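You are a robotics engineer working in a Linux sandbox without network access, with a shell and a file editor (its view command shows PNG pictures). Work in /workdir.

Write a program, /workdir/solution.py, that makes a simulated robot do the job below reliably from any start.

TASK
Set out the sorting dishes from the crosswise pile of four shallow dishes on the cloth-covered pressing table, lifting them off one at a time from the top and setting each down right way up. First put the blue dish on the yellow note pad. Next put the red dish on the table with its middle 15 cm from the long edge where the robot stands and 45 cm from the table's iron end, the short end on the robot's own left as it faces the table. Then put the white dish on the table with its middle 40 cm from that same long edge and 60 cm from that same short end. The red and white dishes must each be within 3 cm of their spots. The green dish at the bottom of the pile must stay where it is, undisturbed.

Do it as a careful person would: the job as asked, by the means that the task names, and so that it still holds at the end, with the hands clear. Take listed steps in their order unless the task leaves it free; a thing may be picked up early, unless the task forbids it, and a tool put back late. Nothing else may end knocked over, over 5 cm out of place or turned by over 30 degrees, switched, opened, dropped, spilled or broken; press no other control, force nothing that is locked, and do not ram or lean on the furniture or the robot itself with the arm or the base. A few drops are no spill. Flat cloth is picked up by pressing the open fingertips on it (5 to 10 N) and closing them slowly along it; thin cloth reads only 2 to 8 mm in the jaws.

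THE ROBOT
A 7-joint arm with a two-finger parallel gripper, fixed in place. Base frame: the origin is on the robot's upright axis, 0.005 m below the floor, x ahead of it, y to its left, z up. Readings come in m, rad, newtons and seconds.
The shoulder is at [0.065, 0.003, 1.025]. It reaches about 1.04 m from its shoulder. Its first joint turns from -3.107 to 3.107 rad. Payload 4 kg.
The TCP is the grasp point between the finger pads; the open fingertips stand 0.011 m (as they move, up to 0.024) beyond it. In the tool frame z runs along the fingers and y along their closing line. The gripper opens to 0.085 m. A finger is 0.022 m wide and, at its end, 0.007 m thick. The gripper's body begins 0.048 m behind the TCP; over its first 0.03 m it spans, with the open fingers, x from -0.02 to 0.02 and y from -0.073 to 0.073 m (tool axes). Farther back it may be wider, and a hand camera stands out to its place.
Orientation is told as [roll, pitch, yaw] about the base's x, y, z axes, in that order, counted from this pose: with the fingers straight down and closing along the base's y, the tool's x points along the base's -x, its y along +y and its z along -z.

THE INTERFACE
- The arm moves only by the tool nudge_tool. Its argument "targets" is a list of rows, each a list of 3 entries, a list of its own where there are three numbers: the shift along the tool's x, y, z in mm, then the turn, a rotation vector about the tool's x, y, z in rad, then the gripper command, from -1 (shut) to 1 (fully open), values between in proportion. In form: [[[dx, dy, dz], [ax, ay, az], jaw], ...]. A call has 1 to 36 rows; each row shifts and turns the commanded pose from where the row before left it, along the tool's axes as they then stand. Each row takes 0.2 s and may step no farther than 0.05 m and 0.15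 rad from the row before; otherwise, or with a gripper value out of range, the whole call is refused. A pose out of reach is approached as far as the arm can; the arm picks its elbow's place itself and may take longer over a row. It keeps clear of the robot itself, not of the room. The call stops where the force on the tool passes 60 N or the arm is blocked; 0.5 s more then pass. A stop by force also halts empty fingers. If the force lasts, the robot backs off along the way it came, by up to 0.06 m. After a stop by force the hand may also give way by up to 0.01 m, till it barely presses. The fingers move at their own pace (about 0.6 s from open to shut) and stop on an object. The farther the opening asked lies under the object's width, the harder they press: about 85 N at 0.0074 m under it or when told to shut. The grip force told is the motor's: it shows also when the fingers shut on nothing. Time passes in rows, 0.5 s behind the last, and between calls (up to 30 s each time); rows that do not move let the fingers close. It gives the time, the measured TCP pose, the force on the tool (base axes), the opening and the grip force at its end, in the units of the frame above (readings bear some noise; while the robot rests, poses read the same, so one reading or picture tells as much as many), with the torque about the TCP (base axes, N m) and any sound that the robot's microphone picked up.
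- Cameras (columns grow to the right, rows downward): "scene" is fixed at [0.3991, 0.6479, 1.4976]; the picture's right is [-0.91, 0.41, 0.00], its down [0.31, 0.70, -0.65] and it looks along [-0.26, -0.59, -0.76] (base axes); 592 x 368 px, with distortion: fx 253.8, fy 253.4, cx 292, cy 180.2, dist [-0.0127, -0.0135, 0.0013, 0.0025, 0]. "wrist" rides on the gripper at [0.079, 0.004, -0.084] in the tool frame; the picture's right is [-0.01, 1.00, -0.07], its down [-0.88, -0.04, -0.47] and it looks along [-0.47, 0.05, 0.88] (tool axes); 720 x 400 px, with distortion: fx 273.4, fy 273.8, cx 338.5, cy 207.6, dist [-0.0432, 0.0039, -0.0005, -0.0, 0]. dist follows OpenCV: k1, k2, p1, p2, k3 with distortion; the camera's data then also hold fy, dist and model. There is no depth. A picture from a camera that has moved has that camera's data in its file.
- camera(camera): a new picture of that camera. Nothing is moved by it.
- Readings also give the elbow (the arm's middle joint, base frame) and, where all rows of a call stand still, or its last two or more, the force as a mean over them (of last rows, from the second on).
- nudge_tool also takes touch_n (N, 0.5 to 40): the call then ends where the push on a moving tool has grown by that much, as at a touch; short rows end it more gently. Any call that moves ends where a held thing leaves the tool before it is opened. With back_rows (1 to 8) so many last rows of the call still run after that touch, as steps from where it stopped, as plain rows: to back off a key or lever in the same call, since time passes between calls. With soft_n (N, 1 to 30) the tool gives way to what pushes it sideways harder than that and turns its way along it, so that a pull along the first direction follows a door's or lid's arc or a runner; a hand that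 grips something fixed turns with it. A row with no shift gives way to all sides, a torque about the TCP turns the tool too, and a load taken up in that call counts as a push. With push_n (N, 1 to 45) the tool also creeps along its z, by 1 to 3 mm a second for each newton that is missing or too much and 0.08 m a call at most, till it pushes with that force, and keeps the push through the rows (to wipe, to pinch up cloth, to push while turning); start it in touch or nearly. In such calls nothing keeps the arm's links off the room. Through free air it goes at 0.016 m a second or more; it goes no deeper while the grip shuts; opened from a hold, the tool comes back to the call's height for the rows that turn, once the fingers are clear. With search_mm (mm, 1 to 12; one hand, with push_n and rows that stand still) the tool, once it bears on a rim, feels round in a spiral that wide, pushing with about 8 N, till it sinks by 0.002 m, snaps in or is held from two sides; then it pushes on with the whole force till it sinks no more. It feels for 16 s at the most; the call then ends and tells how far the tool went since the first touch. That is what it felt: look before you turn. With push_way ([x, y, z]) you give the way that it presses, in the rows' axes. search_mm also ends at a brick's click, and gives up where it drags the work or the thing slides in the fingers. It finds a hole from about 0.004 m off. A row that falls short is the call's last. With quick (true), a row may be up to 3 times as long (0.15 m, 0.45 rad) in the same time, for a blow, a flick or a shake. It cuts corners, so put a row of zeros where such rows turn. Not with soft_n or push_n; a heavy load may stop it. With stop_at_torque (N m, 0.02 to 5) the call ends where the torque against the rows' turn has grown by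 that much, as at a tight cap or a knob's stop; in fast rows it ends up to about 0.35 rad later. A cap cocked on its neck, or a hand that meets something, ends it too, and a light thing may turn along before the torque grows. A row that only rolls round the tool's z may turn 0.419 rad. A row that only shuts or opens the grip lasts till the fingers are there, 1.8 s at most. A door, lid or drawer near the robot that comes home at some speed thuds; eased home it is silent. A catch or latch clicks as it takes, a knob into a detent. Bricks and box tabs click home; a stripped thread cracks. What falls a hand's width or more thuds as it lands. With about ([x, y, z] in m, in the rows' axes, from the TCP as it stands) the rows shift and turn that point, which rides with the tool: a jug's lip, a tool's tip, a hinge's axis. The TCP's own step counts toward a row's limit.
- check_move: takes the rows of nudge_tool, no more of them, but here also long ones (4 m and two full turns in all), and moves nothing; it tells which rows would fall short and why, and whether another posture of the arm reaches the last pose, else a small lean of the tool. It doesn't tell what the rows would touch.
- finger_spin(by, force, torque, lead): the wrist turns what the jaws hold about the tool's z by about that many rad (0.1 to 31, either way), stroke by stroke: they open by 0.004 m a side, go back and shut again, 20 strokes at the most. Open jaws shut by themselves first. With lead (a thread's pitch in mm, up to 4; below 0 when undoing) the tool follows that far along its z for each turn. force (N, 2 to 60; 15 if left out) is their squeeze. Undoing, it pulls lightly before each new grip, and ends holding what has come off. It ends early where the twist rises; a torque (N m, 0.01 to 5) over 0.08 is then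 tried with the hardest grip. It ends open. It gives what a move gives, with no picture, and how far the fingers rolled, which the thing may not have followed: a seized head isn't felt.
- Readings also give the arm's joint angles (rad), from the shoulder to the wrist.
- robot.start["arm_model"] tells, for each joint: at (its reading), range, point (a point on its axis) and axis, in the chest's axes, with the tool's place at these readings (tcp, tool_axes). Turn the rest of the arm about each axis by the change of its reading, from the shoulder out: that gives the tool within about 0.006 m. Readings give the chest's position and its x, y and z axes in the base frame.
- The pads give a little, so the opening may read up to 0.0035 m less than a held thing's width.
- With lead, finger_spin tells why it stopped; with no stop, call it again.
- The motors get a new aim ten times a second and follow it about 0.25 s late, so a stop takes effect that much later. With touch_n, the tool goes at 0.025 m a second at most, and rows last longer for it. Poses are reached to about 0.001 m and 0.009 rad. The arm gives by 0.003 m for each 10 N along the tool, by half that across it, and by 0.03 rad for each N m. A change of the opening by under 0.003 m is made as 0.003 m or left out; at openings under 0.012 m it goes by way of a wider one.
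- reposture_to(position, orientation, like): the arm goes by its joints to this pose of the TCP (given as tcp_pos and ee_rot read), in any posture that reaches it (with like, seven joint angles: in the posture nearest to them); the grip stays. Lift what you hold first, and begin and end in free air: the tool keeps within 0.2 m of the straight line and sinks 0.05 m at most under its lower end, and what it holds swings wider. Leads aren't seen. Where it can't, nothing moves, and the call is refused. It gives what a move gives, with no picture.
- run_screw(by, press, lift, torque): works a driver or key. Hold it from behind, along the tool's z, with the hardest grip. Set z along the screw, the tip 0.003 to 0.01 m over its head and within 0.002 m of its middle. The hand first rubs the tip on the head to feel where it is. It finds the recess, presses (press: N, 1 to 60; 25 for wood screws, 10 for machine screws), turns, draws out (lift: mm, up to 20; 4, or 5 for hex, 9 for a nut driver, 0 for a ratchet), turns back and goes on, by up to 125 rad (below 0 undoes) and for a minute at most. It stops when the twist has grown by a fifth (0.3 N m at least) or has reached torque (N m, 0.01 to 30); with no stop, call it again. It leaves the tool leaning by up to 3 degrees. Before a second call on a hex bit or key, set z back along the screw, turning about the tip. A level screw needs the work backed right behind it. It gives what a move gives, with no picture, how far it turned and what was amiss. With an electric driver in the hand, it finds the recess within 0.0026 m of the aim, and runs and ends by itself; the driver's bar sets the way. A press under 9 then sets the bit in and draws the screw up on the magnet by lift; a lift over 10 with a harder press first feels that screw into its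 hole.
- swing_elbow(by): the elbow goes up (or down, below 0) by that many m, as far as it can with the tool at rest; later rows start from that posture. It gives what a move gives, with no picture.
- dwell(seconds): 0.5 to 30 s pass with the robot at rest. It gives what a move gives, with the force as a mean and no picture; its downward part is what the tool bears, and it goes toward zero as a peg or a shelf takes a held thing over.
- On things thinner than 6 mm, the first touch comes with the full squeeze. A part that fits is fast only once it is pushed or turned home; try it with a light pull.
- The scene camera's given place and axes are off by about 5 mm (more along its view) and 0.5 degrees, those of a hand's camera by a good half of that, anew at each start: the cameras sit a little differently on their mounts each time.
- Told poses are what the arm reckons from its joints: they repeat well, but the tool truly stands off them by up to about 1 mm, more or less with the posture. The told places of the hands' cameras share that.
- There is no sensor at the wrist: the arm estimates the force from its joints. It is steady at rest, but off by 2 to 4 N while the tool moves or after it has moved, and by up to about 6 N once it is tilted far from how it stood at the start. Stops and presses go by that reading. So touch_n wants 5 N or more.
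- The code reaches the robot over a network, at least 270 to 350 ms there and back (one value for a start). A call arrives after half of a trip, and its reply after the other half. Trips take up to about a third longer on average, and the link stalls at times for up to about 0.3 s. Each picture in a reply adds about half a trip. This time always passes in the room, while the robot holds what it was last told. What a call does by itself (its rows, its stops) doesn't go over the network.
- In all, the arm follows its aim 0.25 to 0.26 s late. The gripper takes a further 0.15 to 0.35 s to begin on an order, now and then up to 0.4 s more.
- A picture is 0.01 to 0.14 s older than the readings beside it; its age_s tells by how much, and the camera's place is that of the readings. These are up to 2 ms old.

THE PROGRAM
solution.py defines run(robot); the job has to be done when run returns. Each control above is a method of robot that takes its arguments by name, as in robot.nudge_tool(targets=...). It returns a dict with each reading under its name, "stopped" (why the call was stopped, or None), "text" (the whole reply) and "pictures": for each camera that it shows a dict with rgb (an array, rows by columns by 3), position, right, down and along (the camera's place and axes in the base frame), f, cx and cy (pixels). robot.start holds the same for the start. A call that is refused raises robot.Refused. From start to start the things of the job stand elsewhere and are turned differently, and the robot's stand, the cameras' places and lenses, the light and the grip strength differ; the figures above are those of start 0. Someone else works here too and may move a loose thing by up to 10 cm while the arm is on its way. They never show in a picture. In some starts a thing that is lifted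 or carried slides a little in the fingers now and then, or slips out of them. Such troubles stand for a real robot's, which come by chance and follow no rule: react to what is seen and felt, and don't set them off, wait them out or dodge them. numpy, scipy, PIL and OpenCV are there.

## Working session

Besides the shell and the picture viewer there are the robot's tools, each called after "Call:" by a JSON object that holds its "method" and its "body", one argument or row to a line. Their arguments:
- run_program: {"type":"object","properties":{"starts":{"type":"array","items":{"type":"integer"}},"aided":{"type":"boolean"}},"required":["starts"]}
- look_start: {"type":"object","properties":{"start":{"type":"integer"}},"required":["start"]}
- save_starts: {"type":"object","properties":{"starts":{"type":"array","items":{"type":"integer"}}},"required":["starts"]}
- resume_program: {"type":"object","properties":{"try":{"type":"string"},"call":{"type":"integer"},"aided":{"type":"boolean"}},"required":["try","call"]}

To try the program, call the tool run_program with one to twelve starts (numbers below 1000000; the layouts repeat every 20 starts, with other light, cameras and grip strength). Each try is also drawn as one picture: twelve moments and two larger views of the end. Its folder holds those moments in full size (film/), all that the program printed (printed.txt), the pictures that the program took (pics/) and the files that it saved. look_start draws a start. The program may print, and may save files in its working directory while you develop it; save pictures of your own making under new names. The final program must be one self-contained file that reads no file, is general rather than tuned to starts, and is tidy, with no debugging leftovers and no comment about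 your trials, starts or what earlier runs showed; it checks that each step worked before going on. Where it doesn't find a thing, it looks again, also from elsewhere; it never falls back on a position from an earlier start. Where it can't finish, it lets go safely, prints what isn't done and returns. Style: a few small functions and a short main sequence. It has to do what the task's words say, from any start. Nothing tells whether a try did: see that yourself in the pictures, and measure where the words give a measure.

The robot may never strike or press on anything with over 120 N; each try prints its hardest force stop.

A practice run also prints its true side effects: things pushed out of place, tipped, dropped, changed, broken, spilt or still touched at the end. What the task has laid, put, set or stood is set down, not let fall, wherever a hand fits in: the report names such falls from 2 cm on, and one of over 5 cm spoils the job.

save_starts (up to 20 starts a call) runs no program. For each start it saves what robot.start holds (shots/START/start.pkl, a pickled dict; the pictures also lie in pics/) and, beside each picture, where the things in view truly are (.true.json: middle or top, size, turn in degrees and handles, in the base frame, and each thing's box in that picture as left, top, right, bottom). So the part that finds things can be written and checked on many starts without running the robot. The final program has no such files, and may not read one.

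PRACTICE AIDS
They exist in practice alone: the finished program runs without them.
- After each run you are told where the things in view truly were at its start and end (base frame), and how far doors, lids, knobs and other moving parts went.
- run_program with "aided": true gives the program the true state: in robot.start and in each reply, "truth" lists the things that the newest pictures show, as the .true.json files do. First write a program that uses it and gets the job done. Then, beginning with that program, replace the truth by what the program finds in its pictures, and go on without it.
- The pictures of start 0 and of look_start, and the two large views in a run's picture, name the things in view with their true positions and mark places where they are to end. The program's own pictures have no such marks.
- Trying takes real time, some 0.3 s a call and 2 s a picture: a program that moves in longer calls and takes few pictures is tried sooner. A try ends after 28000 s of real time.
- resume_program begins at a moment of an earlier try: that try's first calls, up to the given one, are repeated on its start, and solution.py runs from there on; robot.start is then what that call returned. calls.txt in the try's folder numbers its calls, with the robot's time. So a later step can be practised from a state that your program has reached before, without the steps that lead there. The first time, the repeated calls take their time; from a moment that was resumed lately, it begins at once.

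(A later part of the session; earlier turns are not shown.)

```bash
cd /workdir; cat > solution.py <<'E'
import numpy as np, pickle
from scipy.spatial.transform import Rotation as Rot
np.set_printoptions(precision=4,suppress=True)
DOWN=np.diag([-1.,1,-1])
def ori(yaw,pitch=0.): return Rot.from_euler('xyz',[0,pitch,yaw]).as_matrix()@DOWN
class Arm:
    def __init__(s,robot):
        s.robot=robot; s.now=robot.start; s.jaw=1.; s.T={}; s.n=0; s.note(robot.start)
        s.yaw=s.now['ee_rot'][2]
    def note(s,r):
        t=r.get('truth')
        if t:
            for x in (t['things'] if isinstance(t,dict) else t): s.T[x['name']]=x
    @property
    def pos(s): return np.array(s.now['tcp_pos'])
    @property
    def R(s): return Rot.from_euler('xyz',s.now['ee_rot']).as_matrix()@DOWN
    def send(s,rows,**k):
        s.now=s.robot.nudge_tool(targets=rows,**k); s.note(s.now)
        s.yaw+=(s.now['ee_rot'][2]-s.yaw+np.pi)%(2*np.pi)-np.pi
        print('t',s.now['t'],s.pos,s.now['ee_rot'],'F',s.now['force'],'w',s.now['width'],s.now['gripper_force'],'q',s.now['joint angles'],s.now['stopped'],list(s.now.get('pictures',{})))
    def move(s,p,yaw=None,pitch=0.,step=.04,**k):
        yaw=s.yaw if yaw is None else yaw
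        p0=s.pos; e0=np.array([*s.now['ee_rot'][:2],s.yaw]); e1=np.array([0,pitch,yaw]); p=np.array(p,float)
        n=int(max(1,np.ceil(np.linalg.norm(p-p0)/step),np.ceil(np.linalg.norm(e1-e0)/.14)))
        Rs=[Rot.from_euler('xyz',e0+(e1-e0)*i/n).as_matrix()@DOWN for i in range(n+1)]
        rows=[[(1000*a.T@(p-p0)/n).tolist(),Rot.from_matrix(a.T@b).as_rotvec().tolist(),s.jaw] for a,b in zip(Rs,Rs[1:])]
        for i in range(0,n,36):
            s.send(rows[i:i+36],**k)
            if s.now['stopped']: break
        return s.now['stopped']
    def grip(s,w,n=1):
        s.jaw=float(np.clip(w/.085*2-1,-1,1)); s.send([[[0,0,0],[0,0,0],s.jaw]]*n)
    def look(s,tag,cam='wrist'):
        r=s.robot.camera(camera=cam); s.note(r); s.n+=1
        pickle.dump(dict(pic=r['pictures'][cam],T=dict(s.T),now={k:v for k,v in s.now.items() if k!='pictures'}),open(f'v{s.n:02d}_{tag}.pkl','wb'))
        print('look',s.n,tag,[(k[:6],v['centre'],v['yaw'],v['tilt']) for k,v in s.T.items() if 'dish' in k])
def run(robot):
    a=Arm(robot); T=a.T
    tb=T['pressing table top']; th=np.radians(tb['yaw']); u=np.array([np.cos(th),np.sin(th),0]); v=np.array([-u[1],u[0],0]); Z=np.array([0,0,1.])
    o=np.array(tb['top'])-u*.345+v*.65
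    P=lambda x,y,z=0:o+u*x-v*y+Z*z
    a.move(P(.1,.65,.35),th-np.pi/2,.3); print(a.now['text']); a.look('near')
    a.move(P(.15,.3,.35),th,.3); a.look('left')
    a.move(P(.15,.45,.06),th-.5)
    for w in (.085,.04,.025,0):
        a.grip(w); a.move(P(.15,.45,.032)); a.move(P(.15,.45,-.0),step=.001,touch_n=6); print(a.now['text']); a.move(P(.15,.45,.04))
    goals=[np.array([*T['yellow note pad']['centre'][:2],T['yellow note pad']['foot_top_z'][1]]),P(.15,.45),P(.4,.6)]
    for name,yaw,g in zip(('button shell dish','snap dish','eyelet dish'),(th-np.pi/2,th-np.pi,th-np.pi/2),goals):
        d=T[name]; c=np.array(d['centre']); c[2]=d['foot_top_z'][0]
        y=np.array([-np.sin(yaw),np.cos(yaw),0]); off=-y*(d['size'][1]/2-.0015)
        a.jaw=1.
        a.move(c+Z*.15,yaw); a.look('over')
        a.jaw=.03/.085*2-1
        a.move(c+off+Z*.05,yaw); a.look('pre')
        a.move(c+off+Z*.035); a.move(c+off+Z*.015,step=.001,touch_n=6)
        a.move(a.pos+Z*.003); a.look('in')
        a.grip(0); a.look('grip'); z0=a.pos[2]-c[2]
        a.move(a.pos+Z*.025,step=.01); a.look('lift'); a.look('lift','scene')
        q=g+off; q[2]=a.pos[2]
        a.move(q,step=.03); a.look('carry')
        a.move(g+off+Z*(z0+.008),step=.02); a.move(g+off+Z*(z0-.01),step=.001,touch_n=6); a.look('down')
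        a.grip(.03); a.move(a.pos+Z*.04,step=.02); a.jaw=1.; a.move(g+Z*.15); a.look('after')
E
```

```text
(no output)
```

Call:
{"method": "run_program", "body": {
  "starts": [0],
  "aided": true
}}

```text
start 0: the program ran to its end; ended at 426 s after 131 calls; force stops 0; side effects: none; picture: runs/003_start0/film.png
truly, at the start (base frame, m): button shell dish middle [0.397, 0.313, 0.999], turned 141.0 degrees; yellow note pad middle [0.734, 0.031, 0.954], turned 52.0 degrees; snap dish middle [0.397, 0.313, 0.985], turned 51.0 degrees; pressing table top top [0.414, 0.524, 0.95], turned 51.0 degrees; eyelet dish middle [0.397, 0.313, 0.971], turned 141.0 degrees; button dish middle [0.397, 0.313, 0.957], turned 51.0 degrees
truly, at the end (base frame, m): button shell dish middle [0.733, 0.032, 0.966], turned 141.0 degrees; yellow note pad middle [0.734, 0.031, 0.954], turned 52.0 degrees; snap dish middle [0.399, 0.307, 0.985], turned 51.0 degrees; pressing table top top [0.414, 0.524, 0.95], turned 51.0 degrees; eyelet dish middle [0.397, 0.313, 0.971], turned 141.0 degrees; button dish middle [0.397, 0.313, 0.957], turned 51.0 degrees; pencil middle [0.67, 0.605, 0.954], turned 51.0 degrees
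ton', [0.397, 0.313, 0.957], 51.0, 0)]
t 359.0 [0.3714 0.3026 1.0321] [-0.004, 0.004, -1.597] F [1.0, -1.1, 0.4] w 0.0 68.0 q [3.06, -0.721, 1.632, 1.55, 0.716, 1.543, 0.117] None []
look 27 carry [('button', [0.733, 0.032, 0.966], 141.0, 0), ('snap d', [0.399, 0.307, 0.985], 51.0, 0), ('eyelet', [0.397, 0.313, 0.971], 141.0, 0), ('button', [0.397, 0.313, 0.957], 51.0, 0)]
t 360.5 [0.3722 0.3038 1.033 ] [-0.004, 0.005, -1.597] F [0.3, -1.9, 0.2] w 0.0 67.2 q [3.061, -0.721, 1.634, 1.546, 0.716, 1.543, 0.119] None []
t 366.5 [0.3809 0.3171 1.034 ] [0.014, 0.056, -1.625] F [0.6, -1.3, 0.1] w 0.0 67.8 q [3.06, -0.679, 1.695, 1.541, 0.679, 1.457, 0.143] None []
t 373.9 [0.3901 0.3334 1.0354] [0.028, 0.106, -1.653] F [-0.2, -1.2, -0.6] w 0.0 67.5 q [3.063, -0.799, 1.539, 1.532, 0.827, 1.515, 0.0] None []
t 382.4 [0.4014 0.3513 1.0391] [0.037, 0.169, -1.676] F [0.1, -1.9, 1.4] w 0.0 67.7 q [3.061, -0.787, 1.566, 1.518, 0.824, 1.442, 0.003] None []
t 390.5 [0.4141 0.3681 1.0452] [0.049, 0.23, -1.71] F [-0.2, -1.2, 1.5] w 0.0 67.6 q [3.065, -0.805, 1.55, 1.501, 0.862, 1.407, -0.035] None []
t 399.1 [0.4365 0.3848 1.0601] [0.07, 0.305, -1.757] F [0.1, -2.0, 2.0] w 0.0 67.4 q [3.061, -0.71, 1.684, 1.463, 0.761, 1.271, 0.03] None []
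t 407.6 [0.4516 0.4001 1.071 ] [0.082, 0.368, -1.786] F [1.7, -2.6, 1.2] w 0.0 67.6 q [3.063, -0.71, 1.689, 1.442, 0.778, 1.222, 0.01] None []
t 416.4 [0.4748 0.4134 1.0887] [0.084, 0.438, -1.843] F [0.8, -1.3, 1.1] w 0.0 67.8 q [3.063, -0.74, 1.655, 1.393, 0.834, 1.211, -0.045] None []
t 420.0 [0.4839 0.4183 1.0969] [0.089, 0.473, -1.861] F [1.0, -1.2, 1.3] w 0.0 67.9 q [3.056, -0.738, 1.653, 1.382, 0.843, 1.187, -0.054] None []
look 28 down [('button', [0.733, 0.032, 0.966], 141.0, 0), ('snap d', [0.399, 0.307, 0.985], 51.0, 0), ('eyelet', [0.397, 0.313, 0.971], 141.0, 0), ('button', [0.397, 0.313, 0.957], 51.0, 0)]
t 421.9 [0.4838 0.4181 1.0969] [0.089, 0.471, -1.861] F [1.0, -1.2, 1.3] w 0.03 0.1 q [3.056, -0.738, 1.653, 1.382, 0.843, 1.187, -0.054] None []
t 423.6 [0.4851 0.4172 1.0967] [0.089, 0.471, -1.861] F [0.8, -1.3, 1.4] w 0.03 0.1 q [3.056, -0.738, 1.653, 1.381, 0.843, 1.189, -0.052] None []
t 425.1 [0.4851 0.4173 1.0966] [0.089, 0.471, -1.861] F [0.7, -1.3, 1.3] w 0.0852 0.2 q [3.056, -0.74, 1.653, 1.381, 0.843, 1.189, -0.052] None []
look 29 after [('button', [0.733, 0.032, 0.966], 141.0, 0), ('snap d', [0.399, 0.307, 0.985], 51.0, 0), ('eyelet', [0.397, 0.313, 0.971], 141.0, 0), ('button', [0.397, 0.313, 0.957], 51.0, 0)]
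```

```bash
cd /workdir; ls runs/003_start0 runs/003_start0/pics | head -70 | tr '\n' ' '; grep -v '^look' runs/003_start0/printed.txt | grep -v -E '^(chest|elbow|joint|torque|t:|tcp|ee_|force|width|gripper)' | cut -c1-190 | head -75
```

```text
runs/003_start0: calls.txt film film.png pics printed.txt solution.py v01_near.pkl v02_left.pkl v03_over.pkl v04_pre.pkl v05_in.pkl v06_grip.pkl v07_lift.pkl v08_lift.pkl v09_carry.pkl v10_down.pkl v11_after.pkl v12_over.pkl v13_pre.pkl v14_in.pkl v15_grip.pkl v16_lift.pkl v17_lift.pkl v18_carry.pkl v19_down.pkl v20_after.pkl v21_over.pkl v22_pre.pkl v23_in.pkl v24_grip.pkl v25_lift.pkl v26_lift.pkl v27_carry.pkl v28_down.pkl v29_after.pkl  runs/003_start0/pics: 000_scene.json 000_scene.png 000_wrist.json 000_wrist.png 002_wrist.json 002_wrist.png 004_wrist.json 004_wrist.png 070_wrist.json 070_wrist.png 072_wrist.json 072_wrist.png 077_wrist.json 077_wrist.png 079_wrist.json 079_wrist.png 081_wrist.json 081_wrist.png 082_scene.json 082_scene.png 084_wrist.json 084_wrist.png 087_wrist.json 087_wrist.png 092_wrist.json 092_wrist.png 094_wrist.json 094_wrist.png 096_wrist.json 096_wrist.png 105_wrist.json 105_wrist.png t 2.7 [0.2978 0.2385 1.2634] [0.005, 0.194, -0.445] F [0.6, -1.3, 0.6] w 0.0852 0.1 q [3.054, -0.227, 2.187, 1.004, -0.005, 2.053, 1.834] None []
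out of reach, approached as far as the arm can: row 6 (row 6: joint 1, 6 at its end (1 is at the shoulder); short by 0.03 m and 0.07 rad)
t 4.5 [0.2739 0.2681 1.2642] [0.014, 0.203, -0.335] F [-0.1, -1.9, 0.2] w 0.0852 0.1 q [3.061, -0.312, 1.899, 0.99, 0.105, 2.051, 1.705] None []
t 6.2 [0.2589 0.2916 1.2361] [0.017, 0.18, -0.255] F [0.8, -1.0, 0.9] w 0.0852 0.1 q [3.063, -0.379, 1.695, 1.098, 0.213, 1.96, 1.616] None []
t 7.2 [0.2589 0.2915 1.2363] [0.019, 0.18, -0.257] F [0.8, -1.1, 0.9] w 0.0852 0.1 q [3.061, -0.377, 1.695, 1.098, 0.213, 1.96, 1.616] None []
t 8.6 [0.2525 0.3016 1.2222] [0.026, 0.171, -0.264] F [0.7, -0.7, -1.2] w 0.0852 0.1 q [3.06, -0.459, 1.518, 1.159, 0.318, 1.922, 1.468] None []
t 16.6 [0.2428 0.3182 1.1977] [0.042, 0.153, -0.258] F [0.2, -1.7, -0.3] w 0.0852 0.0 q [3.063, -0.384, 1.641, 1.253, 0.241, 1.796, 1.534] None []
t 19.2 [0.2412 0.3222 1.1935] [0.059, 0.15, -0.265] F [0.8, -0.4, -0.2] w 0.0852 0.0 q [3.054, -0.469, 1.478, 1.279, 0.346, 1.792, 1.403] None []
t 25.0 [0.234  0.334  1.1792] [0.075, 0.139, -0.27] F [0.4, -1.6, 0.4] w 0.0852 0.0 q [3.054, -0.351, 1.655, 1.333, 0.22, 1.684, 1.522] None []
t 27.6 [0.2324 0.3387 1.175 ] [0.082, 0.138, -0.271] F [0.5, -1.6, 0.2] w 0.0852 0.1 q [3.061, -0.374, 1.621, 1.346, 0.248, 1.67, 1.485] None []
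t 31.8 [0.2286 0.346  1.166 ] [0.101, 0.126, -0.277] F [1.4, -1.1, 0.2] w 0.0852 0.1 q [3.065, -0.438, 1.508, 1.388, 0.34, 1.641, 1.372] None []
t 40.2 [0.2186 0.3616 1.1458] [0.136, 0.117, -0.281] F [0.2, -0.8, 0.5] w 0.0852 0.1 q [3.063, -0.367, 1.592, 1.466, 0.272, 1.508, 1.415] None []
t 49.2 [0.2102 0.3761 1.1271] [0.185, 0.105, -0.284] F [-0.3, -1.4, 1.1] w 0.0852 0.1 q [3.049, -0.335, 1.595, 1.552, 0.262, 1.382, 1.405] None []
t 58.4 [0.2057 0.3931 1.115 ] [0.241, 0.098, -0.295] F [-0.3, -1.3, 0.6] w 0.0852 0.0 q [3.053, -0.295, 1.628, 1.609, 0.237, 1.264, 1.407] None []
t 67.3 [0.2005 0.407  1.1031] [0.293, 0.091, -0.304] F [0.5, -0.9, 1.1] w 0.0852 0.0 q [3.06, -0.349, 1.545, 1.67, 0.346, 1.182, 1.278] None []
t 71.2 [0.1988 0.412  1.1004] [0.311, 0.089, -0.305] F [0.4, -1.5, 1.0] w 0.0852 0.1 q [3.067, -0.354, 1.538, 1.684, 0.367, 1.154, 1.251] None []
out of reach, approached as far as the arm can: row 12 (row 12: joint 1 at its end (1 is at the shoulder); short by 0.003 m and 0.017 rad)
t 72.4 [0.1986 0.4119 1.1004] [0.311, 0.089, -0.305] F [0.5, -1.9, 0.9] w 0.0852 0.0 q [3.058, -0.276, 1.625, 1.686, 0.255, 1.124, 1.361] None []
t 74.0 [0.1987 0.4119 1.1003] [0.311, 0.089, -0.305] F [0.5, -1.9, 0.9] w 0.0403 0.1 q [3.058, -0.278, 1.623, 1.686, 0.255, 1.126, 1.361] None []
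t 75.0 [0.1977 0.4125 1.0983] [0.311, 0.089, -0.305] F [0.5, -1.8, 0.6] w 0.0401 0.1 q [3.061, -0.258, 1.649, 1.691, 0.229, 1.112, 1.386] None []
t 77.3 [0.1988 0.4159 1.0993] [0.326, 0.086, -0.314] F [0.9, -1.8, 1.9] w 0.0401 0.1 q [3.061, -0.223, 1.686, 1.696, 0.187, 1.086, 1.419] None []
t 80.1 [0.1994 0.4209 1.1004] [0.344, 0.084, -0.321] F [0.0, -1.7, 1.3] w 0.0401 0.1 q [3.067, -0.223, 1.682, 1.7, 0.199, 1.066, 1.398] None []
t 85.1 [0.1996 0.4291 1.0989] [0.377, 0.089, -0.325] F [0.2, -1.6, 1.2] w 0.0401 0.0 q [3.06, -0.215, 1.686, 1.719, 0.19, 1.014, 1.4] None []
t 93.1 [0.2049 0.4464 1.1051] [0.442, 0.096, -0.344] F [0.1, -0.6, 1.5] w 0.0401 0.0 q [3.06, -0.236, 1.656, 1.726, 0.246, 0.949, 1.328] None []
t 101.1 [0.2112 0.4656 1.1189] [0.515, 0.106, -0.37] F [0.5, -2.0, 0.9] w 0.0401 0.1 q [3.053, -0.23, 1.642, 1.719, 0.272, 0.885, 1.281] None []
t 103.2 [0.2121 0.468  1.1187] [0.524, 0.107, -0.37] F [0.5, -1.8, 1.8] w 0.0401 0.0 q [3.058, -0.23, 1.648, 1.723, 0.278, 0.873, 1.278] None []
t 105.0 [0.2122 0.4679 1.1198] [0.524, 0.105, -0.368] F [1.3, -1.8, 0.8] w 0.0401 0.0 q [3.054, -0.241, 1.632, 1.721, 0.297, 0.88, 1.262] None []
t 106.4 [0.2121 0.4677 1.1208] [0.524, 0.107, -0.368] F [0.7, -2.5, 0.9] w 0.0252 0.1 q [3.054, -0.241, 1.63, 1.717, 0.295, 0.883, 1.262] None []
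t 107.4 [0.2121 0.4677 1.1208] [0.524, 0.107, -0.368] F [0.7, -2.6, 0.9] w 0.0252 0.0 q [3.054, -0.241, 1.63, 1.717, 0.295, 0.883, 1.262] None []
t 115.4 [0.2149 0.4756 1.123 ] [0.557, 0.105, -0.393] F [-0.4, -1.4, 1.4] w 0.0252 0.0 q [3.06, -0.222, 1.644, 1.73, 0.304, 0.838, 1.232] None []
t 123.4 [0.2182 0.4848 1.1269] [0.595, 0.115, -0.403] F [1.2, -2.3, 1.4] w 0.0252 0.0 q [3.061, -0.218, 1.653, 1.738, 0.309, 0.787, 1.213] None []
t 131.4 [0.2237 0.4952 1.1353] [0.646, 0.124, -0.422] F [0.8, -1.6, 2.0] w 0.0252 0.0 q [3.054, -0.211, 1.649, 1.745, 0.332, 0.735, 1.175] None []
t 139.4 [0.2318 0.5083 1.1493] [0.704, 0.14, -0.436] F [0.4, -3.1, 1.9] w 0.0252 0.1 q [3.056, -0.218, 1.646, 1.735, 0.377, 0.691, 1.122] None []
t 147.4 [0.2423 0.5217 1.167 ] [0.764, 0.154, -0.466] F [0.8, -2.7, 1.3] w 0.0252 0.1 q [3.07, -0.211, 1.663, 1.717, 0.415, 0.649, 1.063] None []
t 150.2 [0.2466 0.5254 1.1733] [0.782, 0.164, -0.472] F [0.9, -2.5, 1.6] w 0.0252 0.1 q [3.068, -0.222, 1.656, 1.709, 0.44, 0.642, 1.038] None []
t 151.2 [0.2461 0.5249 1.1719] [0.782, 0.164, -0.472] F [1.4, -1.6, 2.2] w 0.0252 0.1 q [3.06, -0.243, 1.623, 1.714, 0.492, 0.649, 0.993] None []
t 152.8 [0.246  0.5248 1.1718] [0.782, 0.164, -0.472] F [1.3, -1.6, 2.2] w 0.0 64.1 q [3.06, -0.241, 1.623, 1.714, 0.49, 0.649, 0.993] None []
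t 153.8 [0.2454 0.5238 1.1717] [0.78, 0.164, -0.472] F [1.6, -1.5, 1.8] w 0.0 63.2 q [3.053, -0.234, 1.625, 1.717, 0.473, 0.646, 1.007] None []
t 161.8 [0.2443 0.5216 1.1674] [0.773, 0.164, -0.48] F [1.9, -2.4, 2.2] w 0.0 63.5 q [3.054, -0.26, 1.59, 1.726, 0.548, 0.665, 0.935] None []
t 163.2 [0.244  0.5217 1.1675] [0.773, 0.162, -0.48] F [1.8, -2.3, 2.2] w 0.0 63.4 q [3.054, -0.258, 1.59, 1.726, 0.548, 0.665, 0.935] None []
t 171.2 [0.245  0.5227 1.1663] [0.773, 0.162, -0.489] F [1.8, -3.3, 2.0] w 0.0 63.4 q [3.068, -0.257, 1.606, 1.726, 0.553, 0.663, 0.922] None []
t 179.2 [0.246  0.5235 1.167 ] [0.78, 0.173, -0.496] F [1.4, -2.7, 1.3] w 0.0 63.7 q [3.061, -0.265, 1.59, 1.733, 0.583, 0.656, 0.887] None []
t 187.2 [0.2499 0.5266 1.1714] [0.796, 0.174, -0.508] F [1.1, -2.2, 2.7] w 0.0 63.2 q [3.068, -0.255, 1.606, 1.728, 0.588, 0.642, 0.871] None []
t 195.2 [0.2566 0.5323 1.1797] [0.826, 0.187, -0.517] F [1.3, -2.2, 2.3] w 0.0 63.7 q [3.072, -0.265, 1.606, 1.719, 0.63, 0.63, 0.829] None []
t 202.8 [0.2674 0.5389 1.194 ] [0.871, 0.202, -0.539] F [1.0, -2.1, 1.8] w 0.0 63.6 q [3.068, -0.272, 1.599, 1.709, 0.696, 0.609, 0.756] None []
t 203.8 [0.2673 0.5389 1.1939] [0.871, 0.202, -0.539] F [1.0, -2.1, 1.8] w 0.0 63.3 q [3.068, -0.271, 1.599, 1.71, 0.696, 0.607, 0.756] None []
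t 205.6 [0.3476 0.4023 1.1633] [0.352, 0.089, -0.623] F [1.0, -1.3, 0.7] w 0.0852 0.0 q [3.058, -0.494, 1.583, 1.377, 0.572, 1.381, 1.119] None []
t 207.9 [0.3691 0.2785 1.0423] [-0.006, 0.002, -0.684] F [-0.6, -1.3, 0.9] w 0.0295 0.2 q [2.983, -0.604, 1.709, 1.578, 0.597, 1.491, 1.155] None []
t 209.3 [0.3702 0.28   1.0267] [0.003, 0.002, -0.684] F [0.8, -0.5, -0.1] w 0.0295 0.0 q [2.983, -0.618, 1.717, 1.618, 0.616, 1.443, 1.136] None []
t 212.5 [0.3704 0.28   1.0185] [0.007, 0.0, -0.686] F [1.0, -1.6, 1.3] w 0.0295 0.0 q [2.981, -0.625, 1.721, 1.642, 0.628, 1.419, 1.126] stopped in row 12: the force on the tool changed by a
t 213.5 [0.3703 0.28   1.0207] [-0.007, -0.004, -0.686] F [1.2, -1.1, -0.2] w 0.0295 0.0 q [2.998, -0.628, 1.73, 1.623, 0.627, 1.443, 1.126] None []
t 215.6 [0.3701 0.2798 1.0218] [-0.007, -0.004, -0.686] F [1.1, -0.9, -0.3] w 0.0029 79.2 q [2.998, -0.628, 1.728, 1.621, 0.625, 1.447, 1.127] None []
t 217.4 [0.37   0.2796 1.0464] [0.002, -0.001, -0.686] F [1.2, -1.0, -1.3] w 0.0029 79.8 q [2.981, -0.606, 1.696, 1.571, 0.602, 1.499, 1.148] None []
t 222.2 [ 0.7078 -0.0011  1.0467] [-0.002, 0.002, -0.686] F [-0.3, -1.3, 0.4] w 0.0029 79.2 q [2.974, -1.065, 1.92, 0.311, 1.086, 1.953, 2.309] None []
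t 224.1 [ 0.7071 -0.0029  0.9962] [-0.002, 0.0, -0.686] F [1.2, -1.3, -0.7] w 0.0029 79.1 q [2.845, -1.084, 1.876, 0.604, 1.049, 1.808, 2.161] None []
t 227.0 [ 0.7069 -0.0025  0.9923] [0.0, 0.002, -0.686] F [0.6, -0.6, -0.4] w 0.0029 79.4 q [2.84, -1.087, 1.873, 0.618, 1.049, 1.799, 2.154] stopped in row 11: the force on the tool changed 
t 228.9 [ 0.7077 -0.0025  0.9921] [0.002, -0.003, -0.686] F [0.0, -0.7, 0.8] w 0.03 0.1 q [2.838, -1.087, 1.873, 0.623, 1.051, 1.794, 2.15] None []
t 230.4 [ 0.707  -0.0024  1.032 ] [0.002, -0.002, -0.686] F [1.6, -0.4, 1.0] w 0.03 0.0 q [2.909, -1.063, 1.881, 0.449, 1.073, 1.895, 2.236] None []
t 232.1 [0.7135 0.0059 1.0516] [0.0, 0.0, -0.684] F [0.5, -1.1, -0.2] w 0.0852 0.0 q [3.081, -1.094, 1.946, 0.098, 1.152, 2.009, 2.417] None []
t 236.4 [0.4318 0.2774 1.1187] [0.005, 0.007, -2.077] F [0.3, -1.5, 1.3] w 0.0852 0.0 q [3.058, -0.707, 1.614, 1.213, 0.738, 1.806, -0.152] None []
t 238.4 [0.4238 0.2846 1.1088] [0.004, 0.01, -2.098] F [0.6, -1.3, -0.2] w 0.0295 0.0 q [3.061, -0.675, 1.672, 1.257, 0.689, 1.744, -0.169] None []
t 239.9 [0.4183 0.2898 1.0989] [0.003, 0.011, -2.096] F [1.3, -1.7, 0.9] w 0.0295 0.1 q [3.065, -0.698, 1.641, 1.29, 0.716, 1.731, -0.213] None []
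t 248.0 [0.4046 0.3017 1.0719] [-0.005, 0.028, -2.106] F [0.3, -0.4, -0.5] w 0.0295 0.0 q [3.056, -0.733, 1.599, 1.393, 0.742, 1.656, -0.309] None []
t 253.7 [0.3962 0.3079 1.0567] [-0.007, 0.037, -2.114] F [0.3, -1.5, 0.2] w 0.0295 0.1 q [3.061, -0.794, 1.524, 1.45, 0.808, 1.653, -0.408] None []
t 257.6 [0.3908 0.3126 1.0457] [-0.007, 0.05, -2.124] F [0.3, -1.0, 1.0] w 0.0295 0.1 q [3.06, -0.665, 1.712, 1.496, 0.667, 1.492, -0.312] None []
t 262.8 [0.3818 0.3192 1.03  ] [-0.007, 0.059, -2.124] F [0.7, -1.7, 1.1] w 0.0295 0.1 q [3.063, -0.75, 1.604, 1.55, 0.768, 1.506, -0.435] None []
t 263.9 [0.3818 0.3192 1.0301] [-0.009, 0.059, -2.124] F [0.7, -1.7, 1.1] w 0.0295 0.0 q [3.063, -0.75, 1.604, 1.55, 0.766, 1.506, -0.435] None []
t 265.9 [0.3818 0.3192 1.0301] [-0.009, 0.059, -2.124] F [0.7, -1.7, 1.1] w 0.0 67.4 q [3.063, -0.75, 1.604, 1.55, 0.766, 1.506, -0.435] None []
t 267.4 [0.3819 0.3191 1.0311] [-0.007, 0.059, -2.124] F [0.8, -1.0, 1.1] w 0.0 67.1 q [3.061, -0.726, 1.634, 1.546, 0.742, 1.489, -0.412] None []
t 269.3 [0.3814 0.3205 1.0322] [-0.009, 0.059, -2.124] F [0.6, -1.3, 1.0] w 0.0 67.9 q [3.067, -0.726, 1.635, 1.543, 0.742, 1.492, -0.414] None []
t 270.8 [0.3786 0.3218 1.0321] [-0.016, 0.066, -2.131] F [1.0, -1.4, 0.5] w 0.0 67.4 q [3.061, -0.696, 1.667, 1.553, 0.705, 1.456, -0.394] None []
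t 279.3 [0.3589 0.3346 1.0325] [-0.024, 0.103, -2.147] F [0.3, -1.6, 0.3] w 0.0 67.5 q [3.06, -0.691, 1.616, 1.604, 0.717, 1.414, -0.482] None []
t 286.5 [0.3429 0.3448 1.0343] [-0.035, 0.134, -2.157] F [0.4, -1.6, 1.1] w 0.0 67.5 q [3.063, -0.592, 1.696, 1.641, 0.618, 1.306, -0.443] None []
t 294.9 [0.3285 0.3594 1.0396] [-0.052, 0.176, -2.183] F [-0.2, -0.6, 0.9] w 0.0 67.2 q [3.063, -0.564, 1.679, 1.667, 0.606, 1.251, -0.499] None []
t 302.0 [0.3207 0.3725 1.0468] [-0.073, 0.225, -2.21] F [-0.3, -1.0, 0.7] w 0.0 68.0 q [3.054, -0.641, 1.534, 1.686, 0.723, 1.278, -0.656] None []
```

View /workdir/runs/003_start0/film.png

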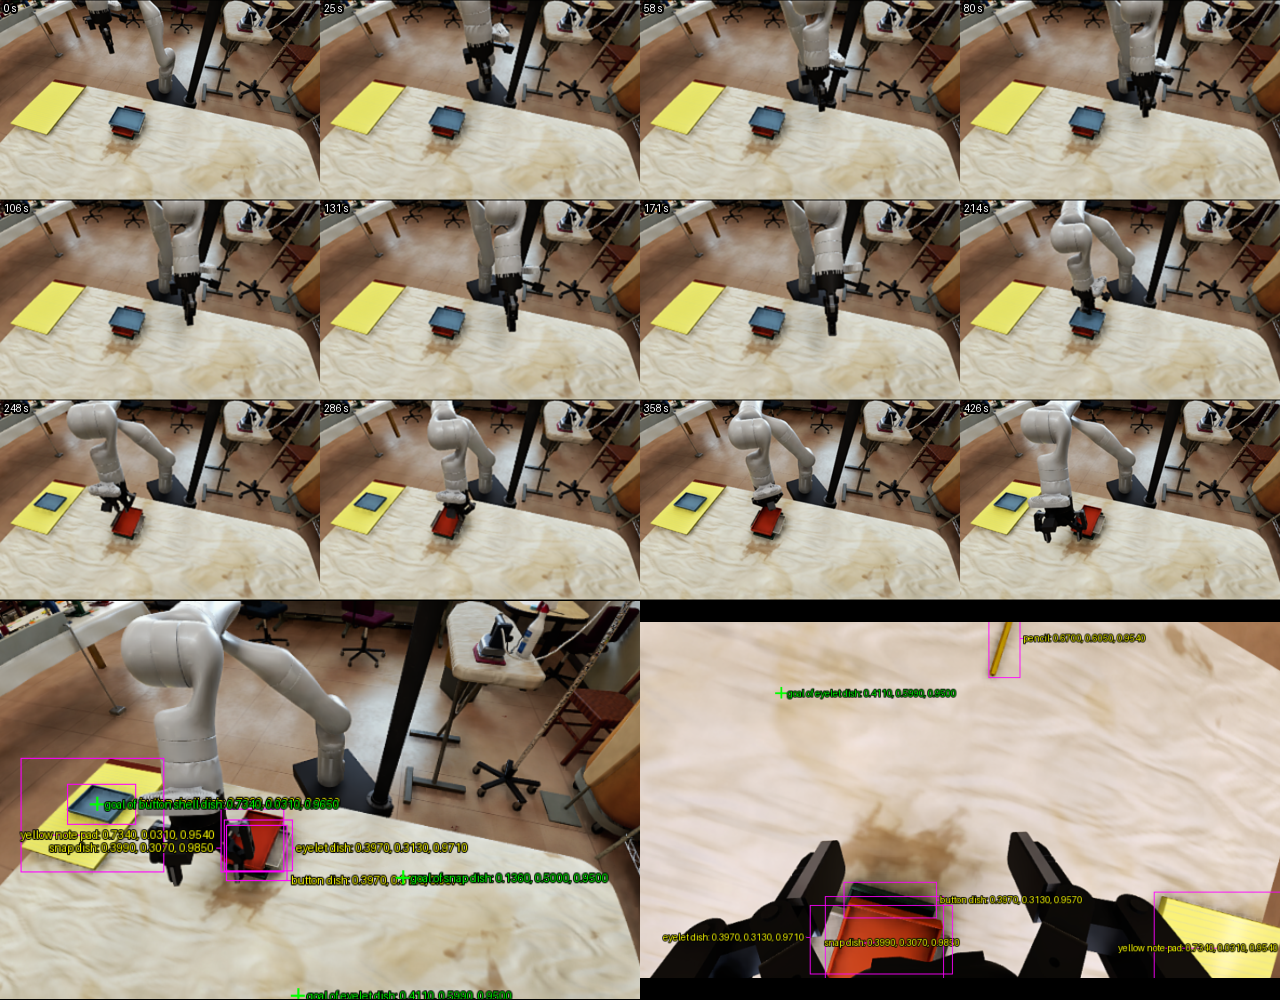

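```bash
cd /workdir; cat > mv.py <<'E'
import sys,pickle,cv2,numpy as np,os
cols=int(sys.argv[1]); sc=float(sys.argv[2]); ims=[]
for f in sys.argv[3:]:
    im=pickle.load(open(f,'rb'))['pic']['rgb'][...,::-1] if f.endswith('pkl') else cv2.imread(f)
    im=cv2.resize(im,(int(720*sc),int(400*sc)),interpolation=cv2.INTER_AREA)
    cv2.putText(im,f.replace('runs/','')[-34:],(4,14),0,0.45,(0,160,0),1); ims.append(im)
while len(ims)%cols: ims.append(ims[0]*0)
cv2.imwrite('tmp/mv.png',np.vstack([np.hstack(ims[i:i+cols]) for i in range(0,len(ims),cols)]))
E
R=runs/003_start0; python3 mv.py 2 1 $R/v04* $R/v06* $R/v07* $R/v10*; grep ^look $R/printed.txt | cut -c1-130 | sed -n 3,12p; grep -m2 'stopped in' $R/printed.txt | cut -c140-; python3 -c "
import pickle,numpy as np
np.set_printoptions(precision=4,suppress=True)
for s in (1,17):
  m=pickle.load(open(f'shots/{s}/start.pkl','rb'))['arm_model'];print(m['at']);P=np.array(m['point']);print(P,np.array(m['axis']),m['tcp']);print([np.linalg.norm(P[a]-P[b]) for a,b in((1,3),(3,5))],np.linalg.norm(P[5]-m['tcp']))
from scipy.spatial.transform import Rotation as Rot
for s in range(20):
  d=pickle.load(open(f'shots/{s}/start.pkl','rb'));p=d['pictures']['wrist'];R=Rot.from_euler('xyz',d['ee_rot']).as_matrix()@np.diag([-1,1,-1])
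  print(s,R.T@(p['position']-d['tcp_pos']),R.T@p['along'],p['f'],p['cx'],p['cy'],p['dist'][:2],p['rgb'].shape,p['model'])
"
```

```text
look 3 over [('button', [0.397, 0.313, 0.999], 141.0, 0), ('snap d', [0.397, 0.313, 0.985], 51.0, 0), ('eyelet', [0.397, 0.313, 0.
look 4 pre [('button', [0.397, 0.313, 0.999], 141.0, 0), ('snap d', [0.397, 0.313, 0.985], 51.0, 0), ('eyelet', [0.397, 0.313, 0.9
look 5 in [('button', [0.396, 0.314, 0.999], 141.0, 0), ('snap d', [0.397, 0.313, 0.985], 51.0, 0), ('eyelet', [0.397, 0.313, 0.97
look 6 grip [('button', [0.396, 0.314, 0.999], 141.0, 0), ('snap d', [0.397, 0.313, 0.985], 51.0, 0), ('eyelet', [0.397, 0.313, 0.
look 7 lift [('button', [0.396, 0.314, 1.023], 141.0, 0), ('snap d', [0.397, 0.313, 0.985], 51.0, 0), ('eyelet', [0.397, 0.313, 0.
look 8 lift [('button', [0.396, 0.314, 1.023], 141.0, 0), ('snap d', [0.397, 0.313, 0.985], 51.0, 0), ('eyelet', [0.397, 0.313, 0.
look 9 carry [('button', [0.734, 0.033, 1.02], 141.0, 1), ('snap d', [0.397, 0.313, 0.985], 51.0, 0), ('eyelet', [0.397, 0.313, 0.
look 10 down [('button', [0.733, 0.032, 0.966], 141.0, 0), ('snap d', [0.397, 0.313, 0.985], 51.0, 0), ('eyelet', [0.397, 0.313, 0
look 11 after [('button', [0.733, 0.032, 0.966], 141.0, 0), ('snap d', [0.397, 0.313, 0.985], 51.0, 0), ('eyelet', [0.397, 0.313, 
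look 12 over [('button', [0.733, 0.032, 0.966], 141.0, 0), ('snap d', [0.397, 0.313, 0.985], 51.0, 0), ('eyelet', [0.397, 0.313, 0
opped in row 12: the force on the tool changed by as much as was asked; the commanded pose now lies on the row's line, as far along as the tool got []
] stopped in row 11: the force on the tool changed by as much as was asked; the commanded pose now lies on the row's line, as far along as the tool got []
[0.50004, 0.03665, -0.02915, 1.33291, -0.0014, 1.7736, 2.60979]
[[ 0.06    0.     -0.1284]
 [ 0.0626 -0.0047  0.    ]
 [ 0.0724 -0.0066  0.2102]
 [ 0.076   0.0026  0.4205]
 [ 0.249   0.1112  0.4622]
 [ 0.3386  0.1637  0.4833]
 [ 0.338   0.1641  0.3159]] [[ 0.      0.      1.    ]
 [-0.4795  0.8775  0.    ]
 [-0.0322 -0.0176 -0.9993]
 [-0.5049  0.8632  0.0011]
 [-0.8459 -0.4945 -0.1999]
 [-0.5051  0.8631  0.0025]
 [ 0.0026 -0.0014  1.    ]] [0.3377, 0.1643, 0.1738]
[np.float64(0.4207767816788374), np.float64(0.3144134380079834)] 0.3095018901396242
[1.03341, 0.06754, -0.0089, 1.47149, 0.0007, 1.60221, 2.09911]
[[ 0.06    0.     -0.1284]
 [ 0.0646 -0.0028  0.    ]
 [ 0.0774  0.0062  0.2099]
 [ 0.0791  0.0216  0.4198]
 [ 0.1787  0.2047  0.4264]
 [ 0.2319  0.2962  0.4298]
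 [ 0.2318  0.2963  0.2623]] [[ 0.      0.      1.    ]
 [-0.8591  0.5119  0.    ]
 [-0.0345 -0.0579 -0.9977]
 [-0.8636  0.5042  0.0006]
 [-0.504  -0.8631 -0.0318]
 [-0.8636  0.5043 -0.0001]
 [-0.0003 -0.0002  1.    ]] [0.2318, 0.2964, 0.1203]
[np.float64(0.4207584223755955), np.float64(0.31440896933770834)] 0.30950008077543373
0 [ 0.0793  0.0051 -0.0839] [-0.4715  0.0512  0.8804] 273.4 338.5 207.6 [-0.0432  0.0039] (400, 720, 3) radial
1 [ 0.082  -0.0004 -0.0792] [-0.3891 -0.0058  0.9212] 236.5 372.1 203.7 [-0.0129  0.0107] (400, 720, 3) radial
2 [ 0.0812 -0.0027 -0.0853] [-0.3618  0.0106  0.9322] 274.0 365.0 195.6 [-0.0076 -0.0065] (400, 720, 3) radial
3 [ 0.0779  0.0029 -0.0852] [-0.3838  0.048   0.9222] 211.4 366.5 203.1 [-0.0406  0.0218] (400, 720, 3) radial
4 [ 0.0832  0.0003 -0.0792] [-0.4454 -0.0175  0.8952] 210.1 381.6 197.8 [0.0094 0.0133] (400, 720, 3) radial
5 [ 0.0824 -0.0043 -0.0827] [-0.3752  0.0246  0.9267] 217.9 368.8 200.7 [-0.0134  0.0029] (400, 720, 3) radial
6 [ 0.0765  0.0035 -0.0819] [-0.3673 -0.0177  0.9298] 229.9 360.9 212.0 [-0.0456  0.0305] (400, 720, 3) radial
7 [ 0.077   0.0073 -0.0855] [-0.4939 -0.0149  0.8694] 244.9 351.2 206.6 [ 0.0227 -0.0063] (400, 720, 3) radial
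8 [ 0.0782 -0.0037 -0.0822] [-0.4874 -0.0256  0.8728] 227.0 366.4 204.3 [ 0.0293 -0.0032] (400, 720, 3) radial
9 [ 0.0829  0.0051 -0.0824] [-0.4731 -0.0387  0.8801] 239.6 366.3 204.1 [-0.0056  0.0153] (400, 720, 3) radial
10 [ 0.0783 -0.0036 -0.0853] [-0.3934 -0.0349  0.9187] 202.2 358.8 204.0 [0.0067 0.0103] (400, 720, 3) radial
11 [ 0.0765  0.0008 -0.0811] [-0.355   0.0222  0.9346] 238.3 348.5 193.0 [ 0.0294 -0.012 ] (400, 720, 3) radial
12 [ 0.0827  0.0015 -0.082 ] [-0.4341  0.0445  0.8997] 231.1 374.1 198.1 [0.0096 0.021 ] (400, 720, 3) radial
13 [ 0.0762  0.0037 -0.0842] [-0.4912 -0.0553  0.8693] 246.1 381.6 199.4 [-0.0359  0.0164] (400, 720, 3) radial
14 [ 0.0836 -0.0031 -0.0859] [-0.4236 -0.0213  0.9057] 233.8 362.0 200.8 [ 0.0153 -0.0103] (400, 720, 3) radial
15 [ 0.0776  0.0063 -0.0852] [-0.4087 -0.0661  0.9103] 213.5 350.2 199.9 [-0.0171  0.0047] (400, 720, 3) radial
16 [ 0.0782  0.0066 -0.0838] [-0.5023  0.0417  0.8637] 228.5 348.4 212.0 [-0.0107  0.0033] (400, 720, 3) radial
17 [ 0.0828 -0.0049 -0.0832] [-0.409   0.0343  0.9118] 205.7 381.6 196.5 [ 0.0304 -0.0057] (400, 720, 3) radial
18 [ 0.0777  0.0024 -0.0819] [-0.3806  0.0382  0.924 ] 233.2 371.1 188.5 [0.0145 0.0071] (400, 720, 3) radial
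19 [ 0.08    0.0063 -0.0845] [-0.4039  0.034   0.9141] 238.3 358.9 212.0 [ 0.0295 -0.008 ] (400, 720, 3) radial
```

View /workdir/tmp/mv.png

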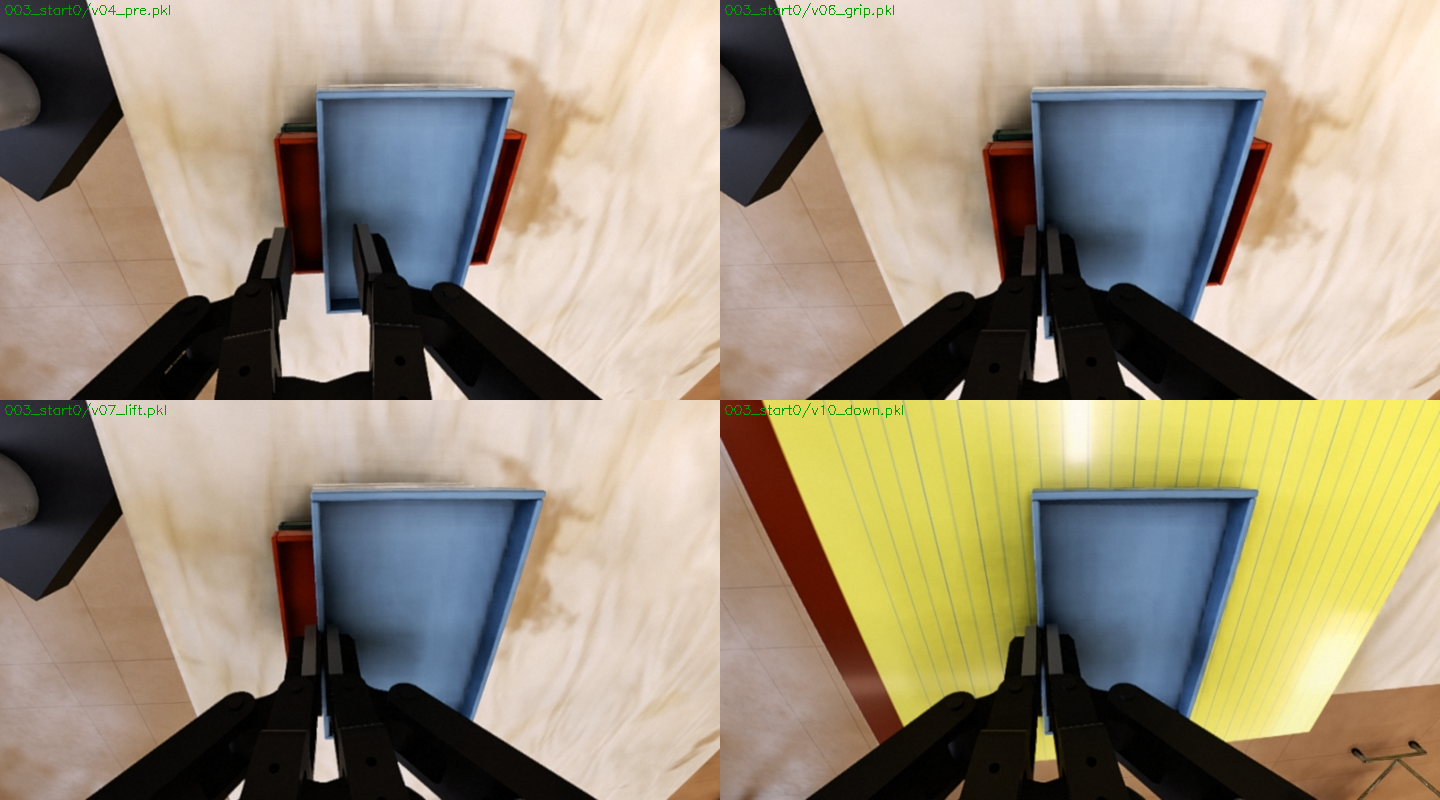

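```bash
cd /workdir; python3 - <<'E'
s=open('solution.py').read()
s=s[:s.index('def run(robot)')]+'''
S=np.array([.06,0,1.025]); Z=np.array([0,0,1.])
def az(p): return np.arctan2(p[1]-S[1],p[0]-S[0])
def rad(a): return np.array([np.cos(a),np.sin(a),0])
def view(a,eye,tag,yaw=None,tilt=.25,first=False):
    yaw=az(eye)-np.pi if yaw is None else yaw
    p=eye-ori(yaw,tilt)@np.array([.08,0,-.083])
    if first:
        a.now=a.robot.reposture_to(position=p.tolist(),orientation=[0,tilt,(yaw+np.pi)%(2*np.pi)-np.pi],like=[az(eye),0,0,1.1,0,1.8,0]); a.yaw=yaw; print(a.now['text'])
    else: a.move(p,yaw,tilt)
    a.look(tag)
def run(robot):
    a=Arm(robot); T=a.T
    tb=T['pressing table top']; th=np.radians(tb['yaw']); u=np.array([np.cos(th),np.sin(th),0]); v=np.array([-u[1],u[0],0])
    o=np.array(tb['top'])-u*.345+v*.65
    P=lambda x,y,z=0:o+u*x-v*y+Z*z
    b=az(T['button shell dish']['centre'])
    for i,d in enumerate((-.5,.1,.7)):
        view(a,S+rad(b+d)*.36+Z*.38,'survey',first=i==0,tilt=.3)
    e=P(.15,.2,.35); e[:2]=(S+rad(az(e))*min(.64,np.linalg.norm((e-S)[:2])))[:2]
    view(a,e,'end',tilt=.4)
    goals=[np.array([*T['yellow note pad']['centre'][:2],T['yellow note pad']['foot_top_z'][1]]),P(.15,.45),P(.4,.6)]
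    for name,yaw,g in zip(('button shell dish','snap dish','eyelet dish'),(th-np.pi/2,th-np.pi,th-np.pi/2),goals):
        col={'b':'blue','s':'red','e':'white'}[name[0]]
        a.jaw=1.
        c=np.array(T[name]['centre'])
        for k in (1,-1): view(a,c+Z*.22+k*.06*rad(az(c)+np.pi/2),'over_'+col,az(c)-np.pi)
        d=T[name]; c=np.array(d['centre']); c[2]=d['foot_top_z'][0]
        off=-rad(yaw+np.pi/2)*(d['size'][1]/2-.0015)
        a.jaw=.026/.085*2-1
        a.move(c+off+Z*.055,yaw); a.look('pre_'+col)
        a.move(c+off+Z*.033); a.move(c+off+Z*.015,step=.001,touch_n=6); print('touch',a.pos[2]-c[2])
        a.move(a.pos+Z*.0015)
        a.grip(0); z0=a.pos[2]-c[2]
        a.move(a.pos+Z*.02,step=.01); a.look('lift_'+col)
        if col!='red': yaw=az(g)-np.pi/2
        off=-rad(yaw+np.pi/2)*(d['size'][1]/2-.0015)
        q=g+off; q[2]=a.pos[2]
        a.move(q,yaw,step=.02); a.look('carry_'+col)
        a.move(g+off+Z*(z0+.012),step=.02); a.move(g+off+Z*(z0-.01),step=.001,touch_n=6); print('down',a.pos[2]-g[2]-z0)
        a.grip(.026); a.move(a.pos+Z*.03,step=.02); a.jaw=1.
        for k in (1,-1): view(a,g+Z*.22+k*.06*rad(az(g)+np.pi/2)-.02*rad(az(g)),'after_'+col,az(g)-np.pi,.35)
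    view(a,c+Z*.22,'over_green')
'''
open('solution.py','w').write(s)
E
cp solution.py explore2.py
```

```text
(no output)
```

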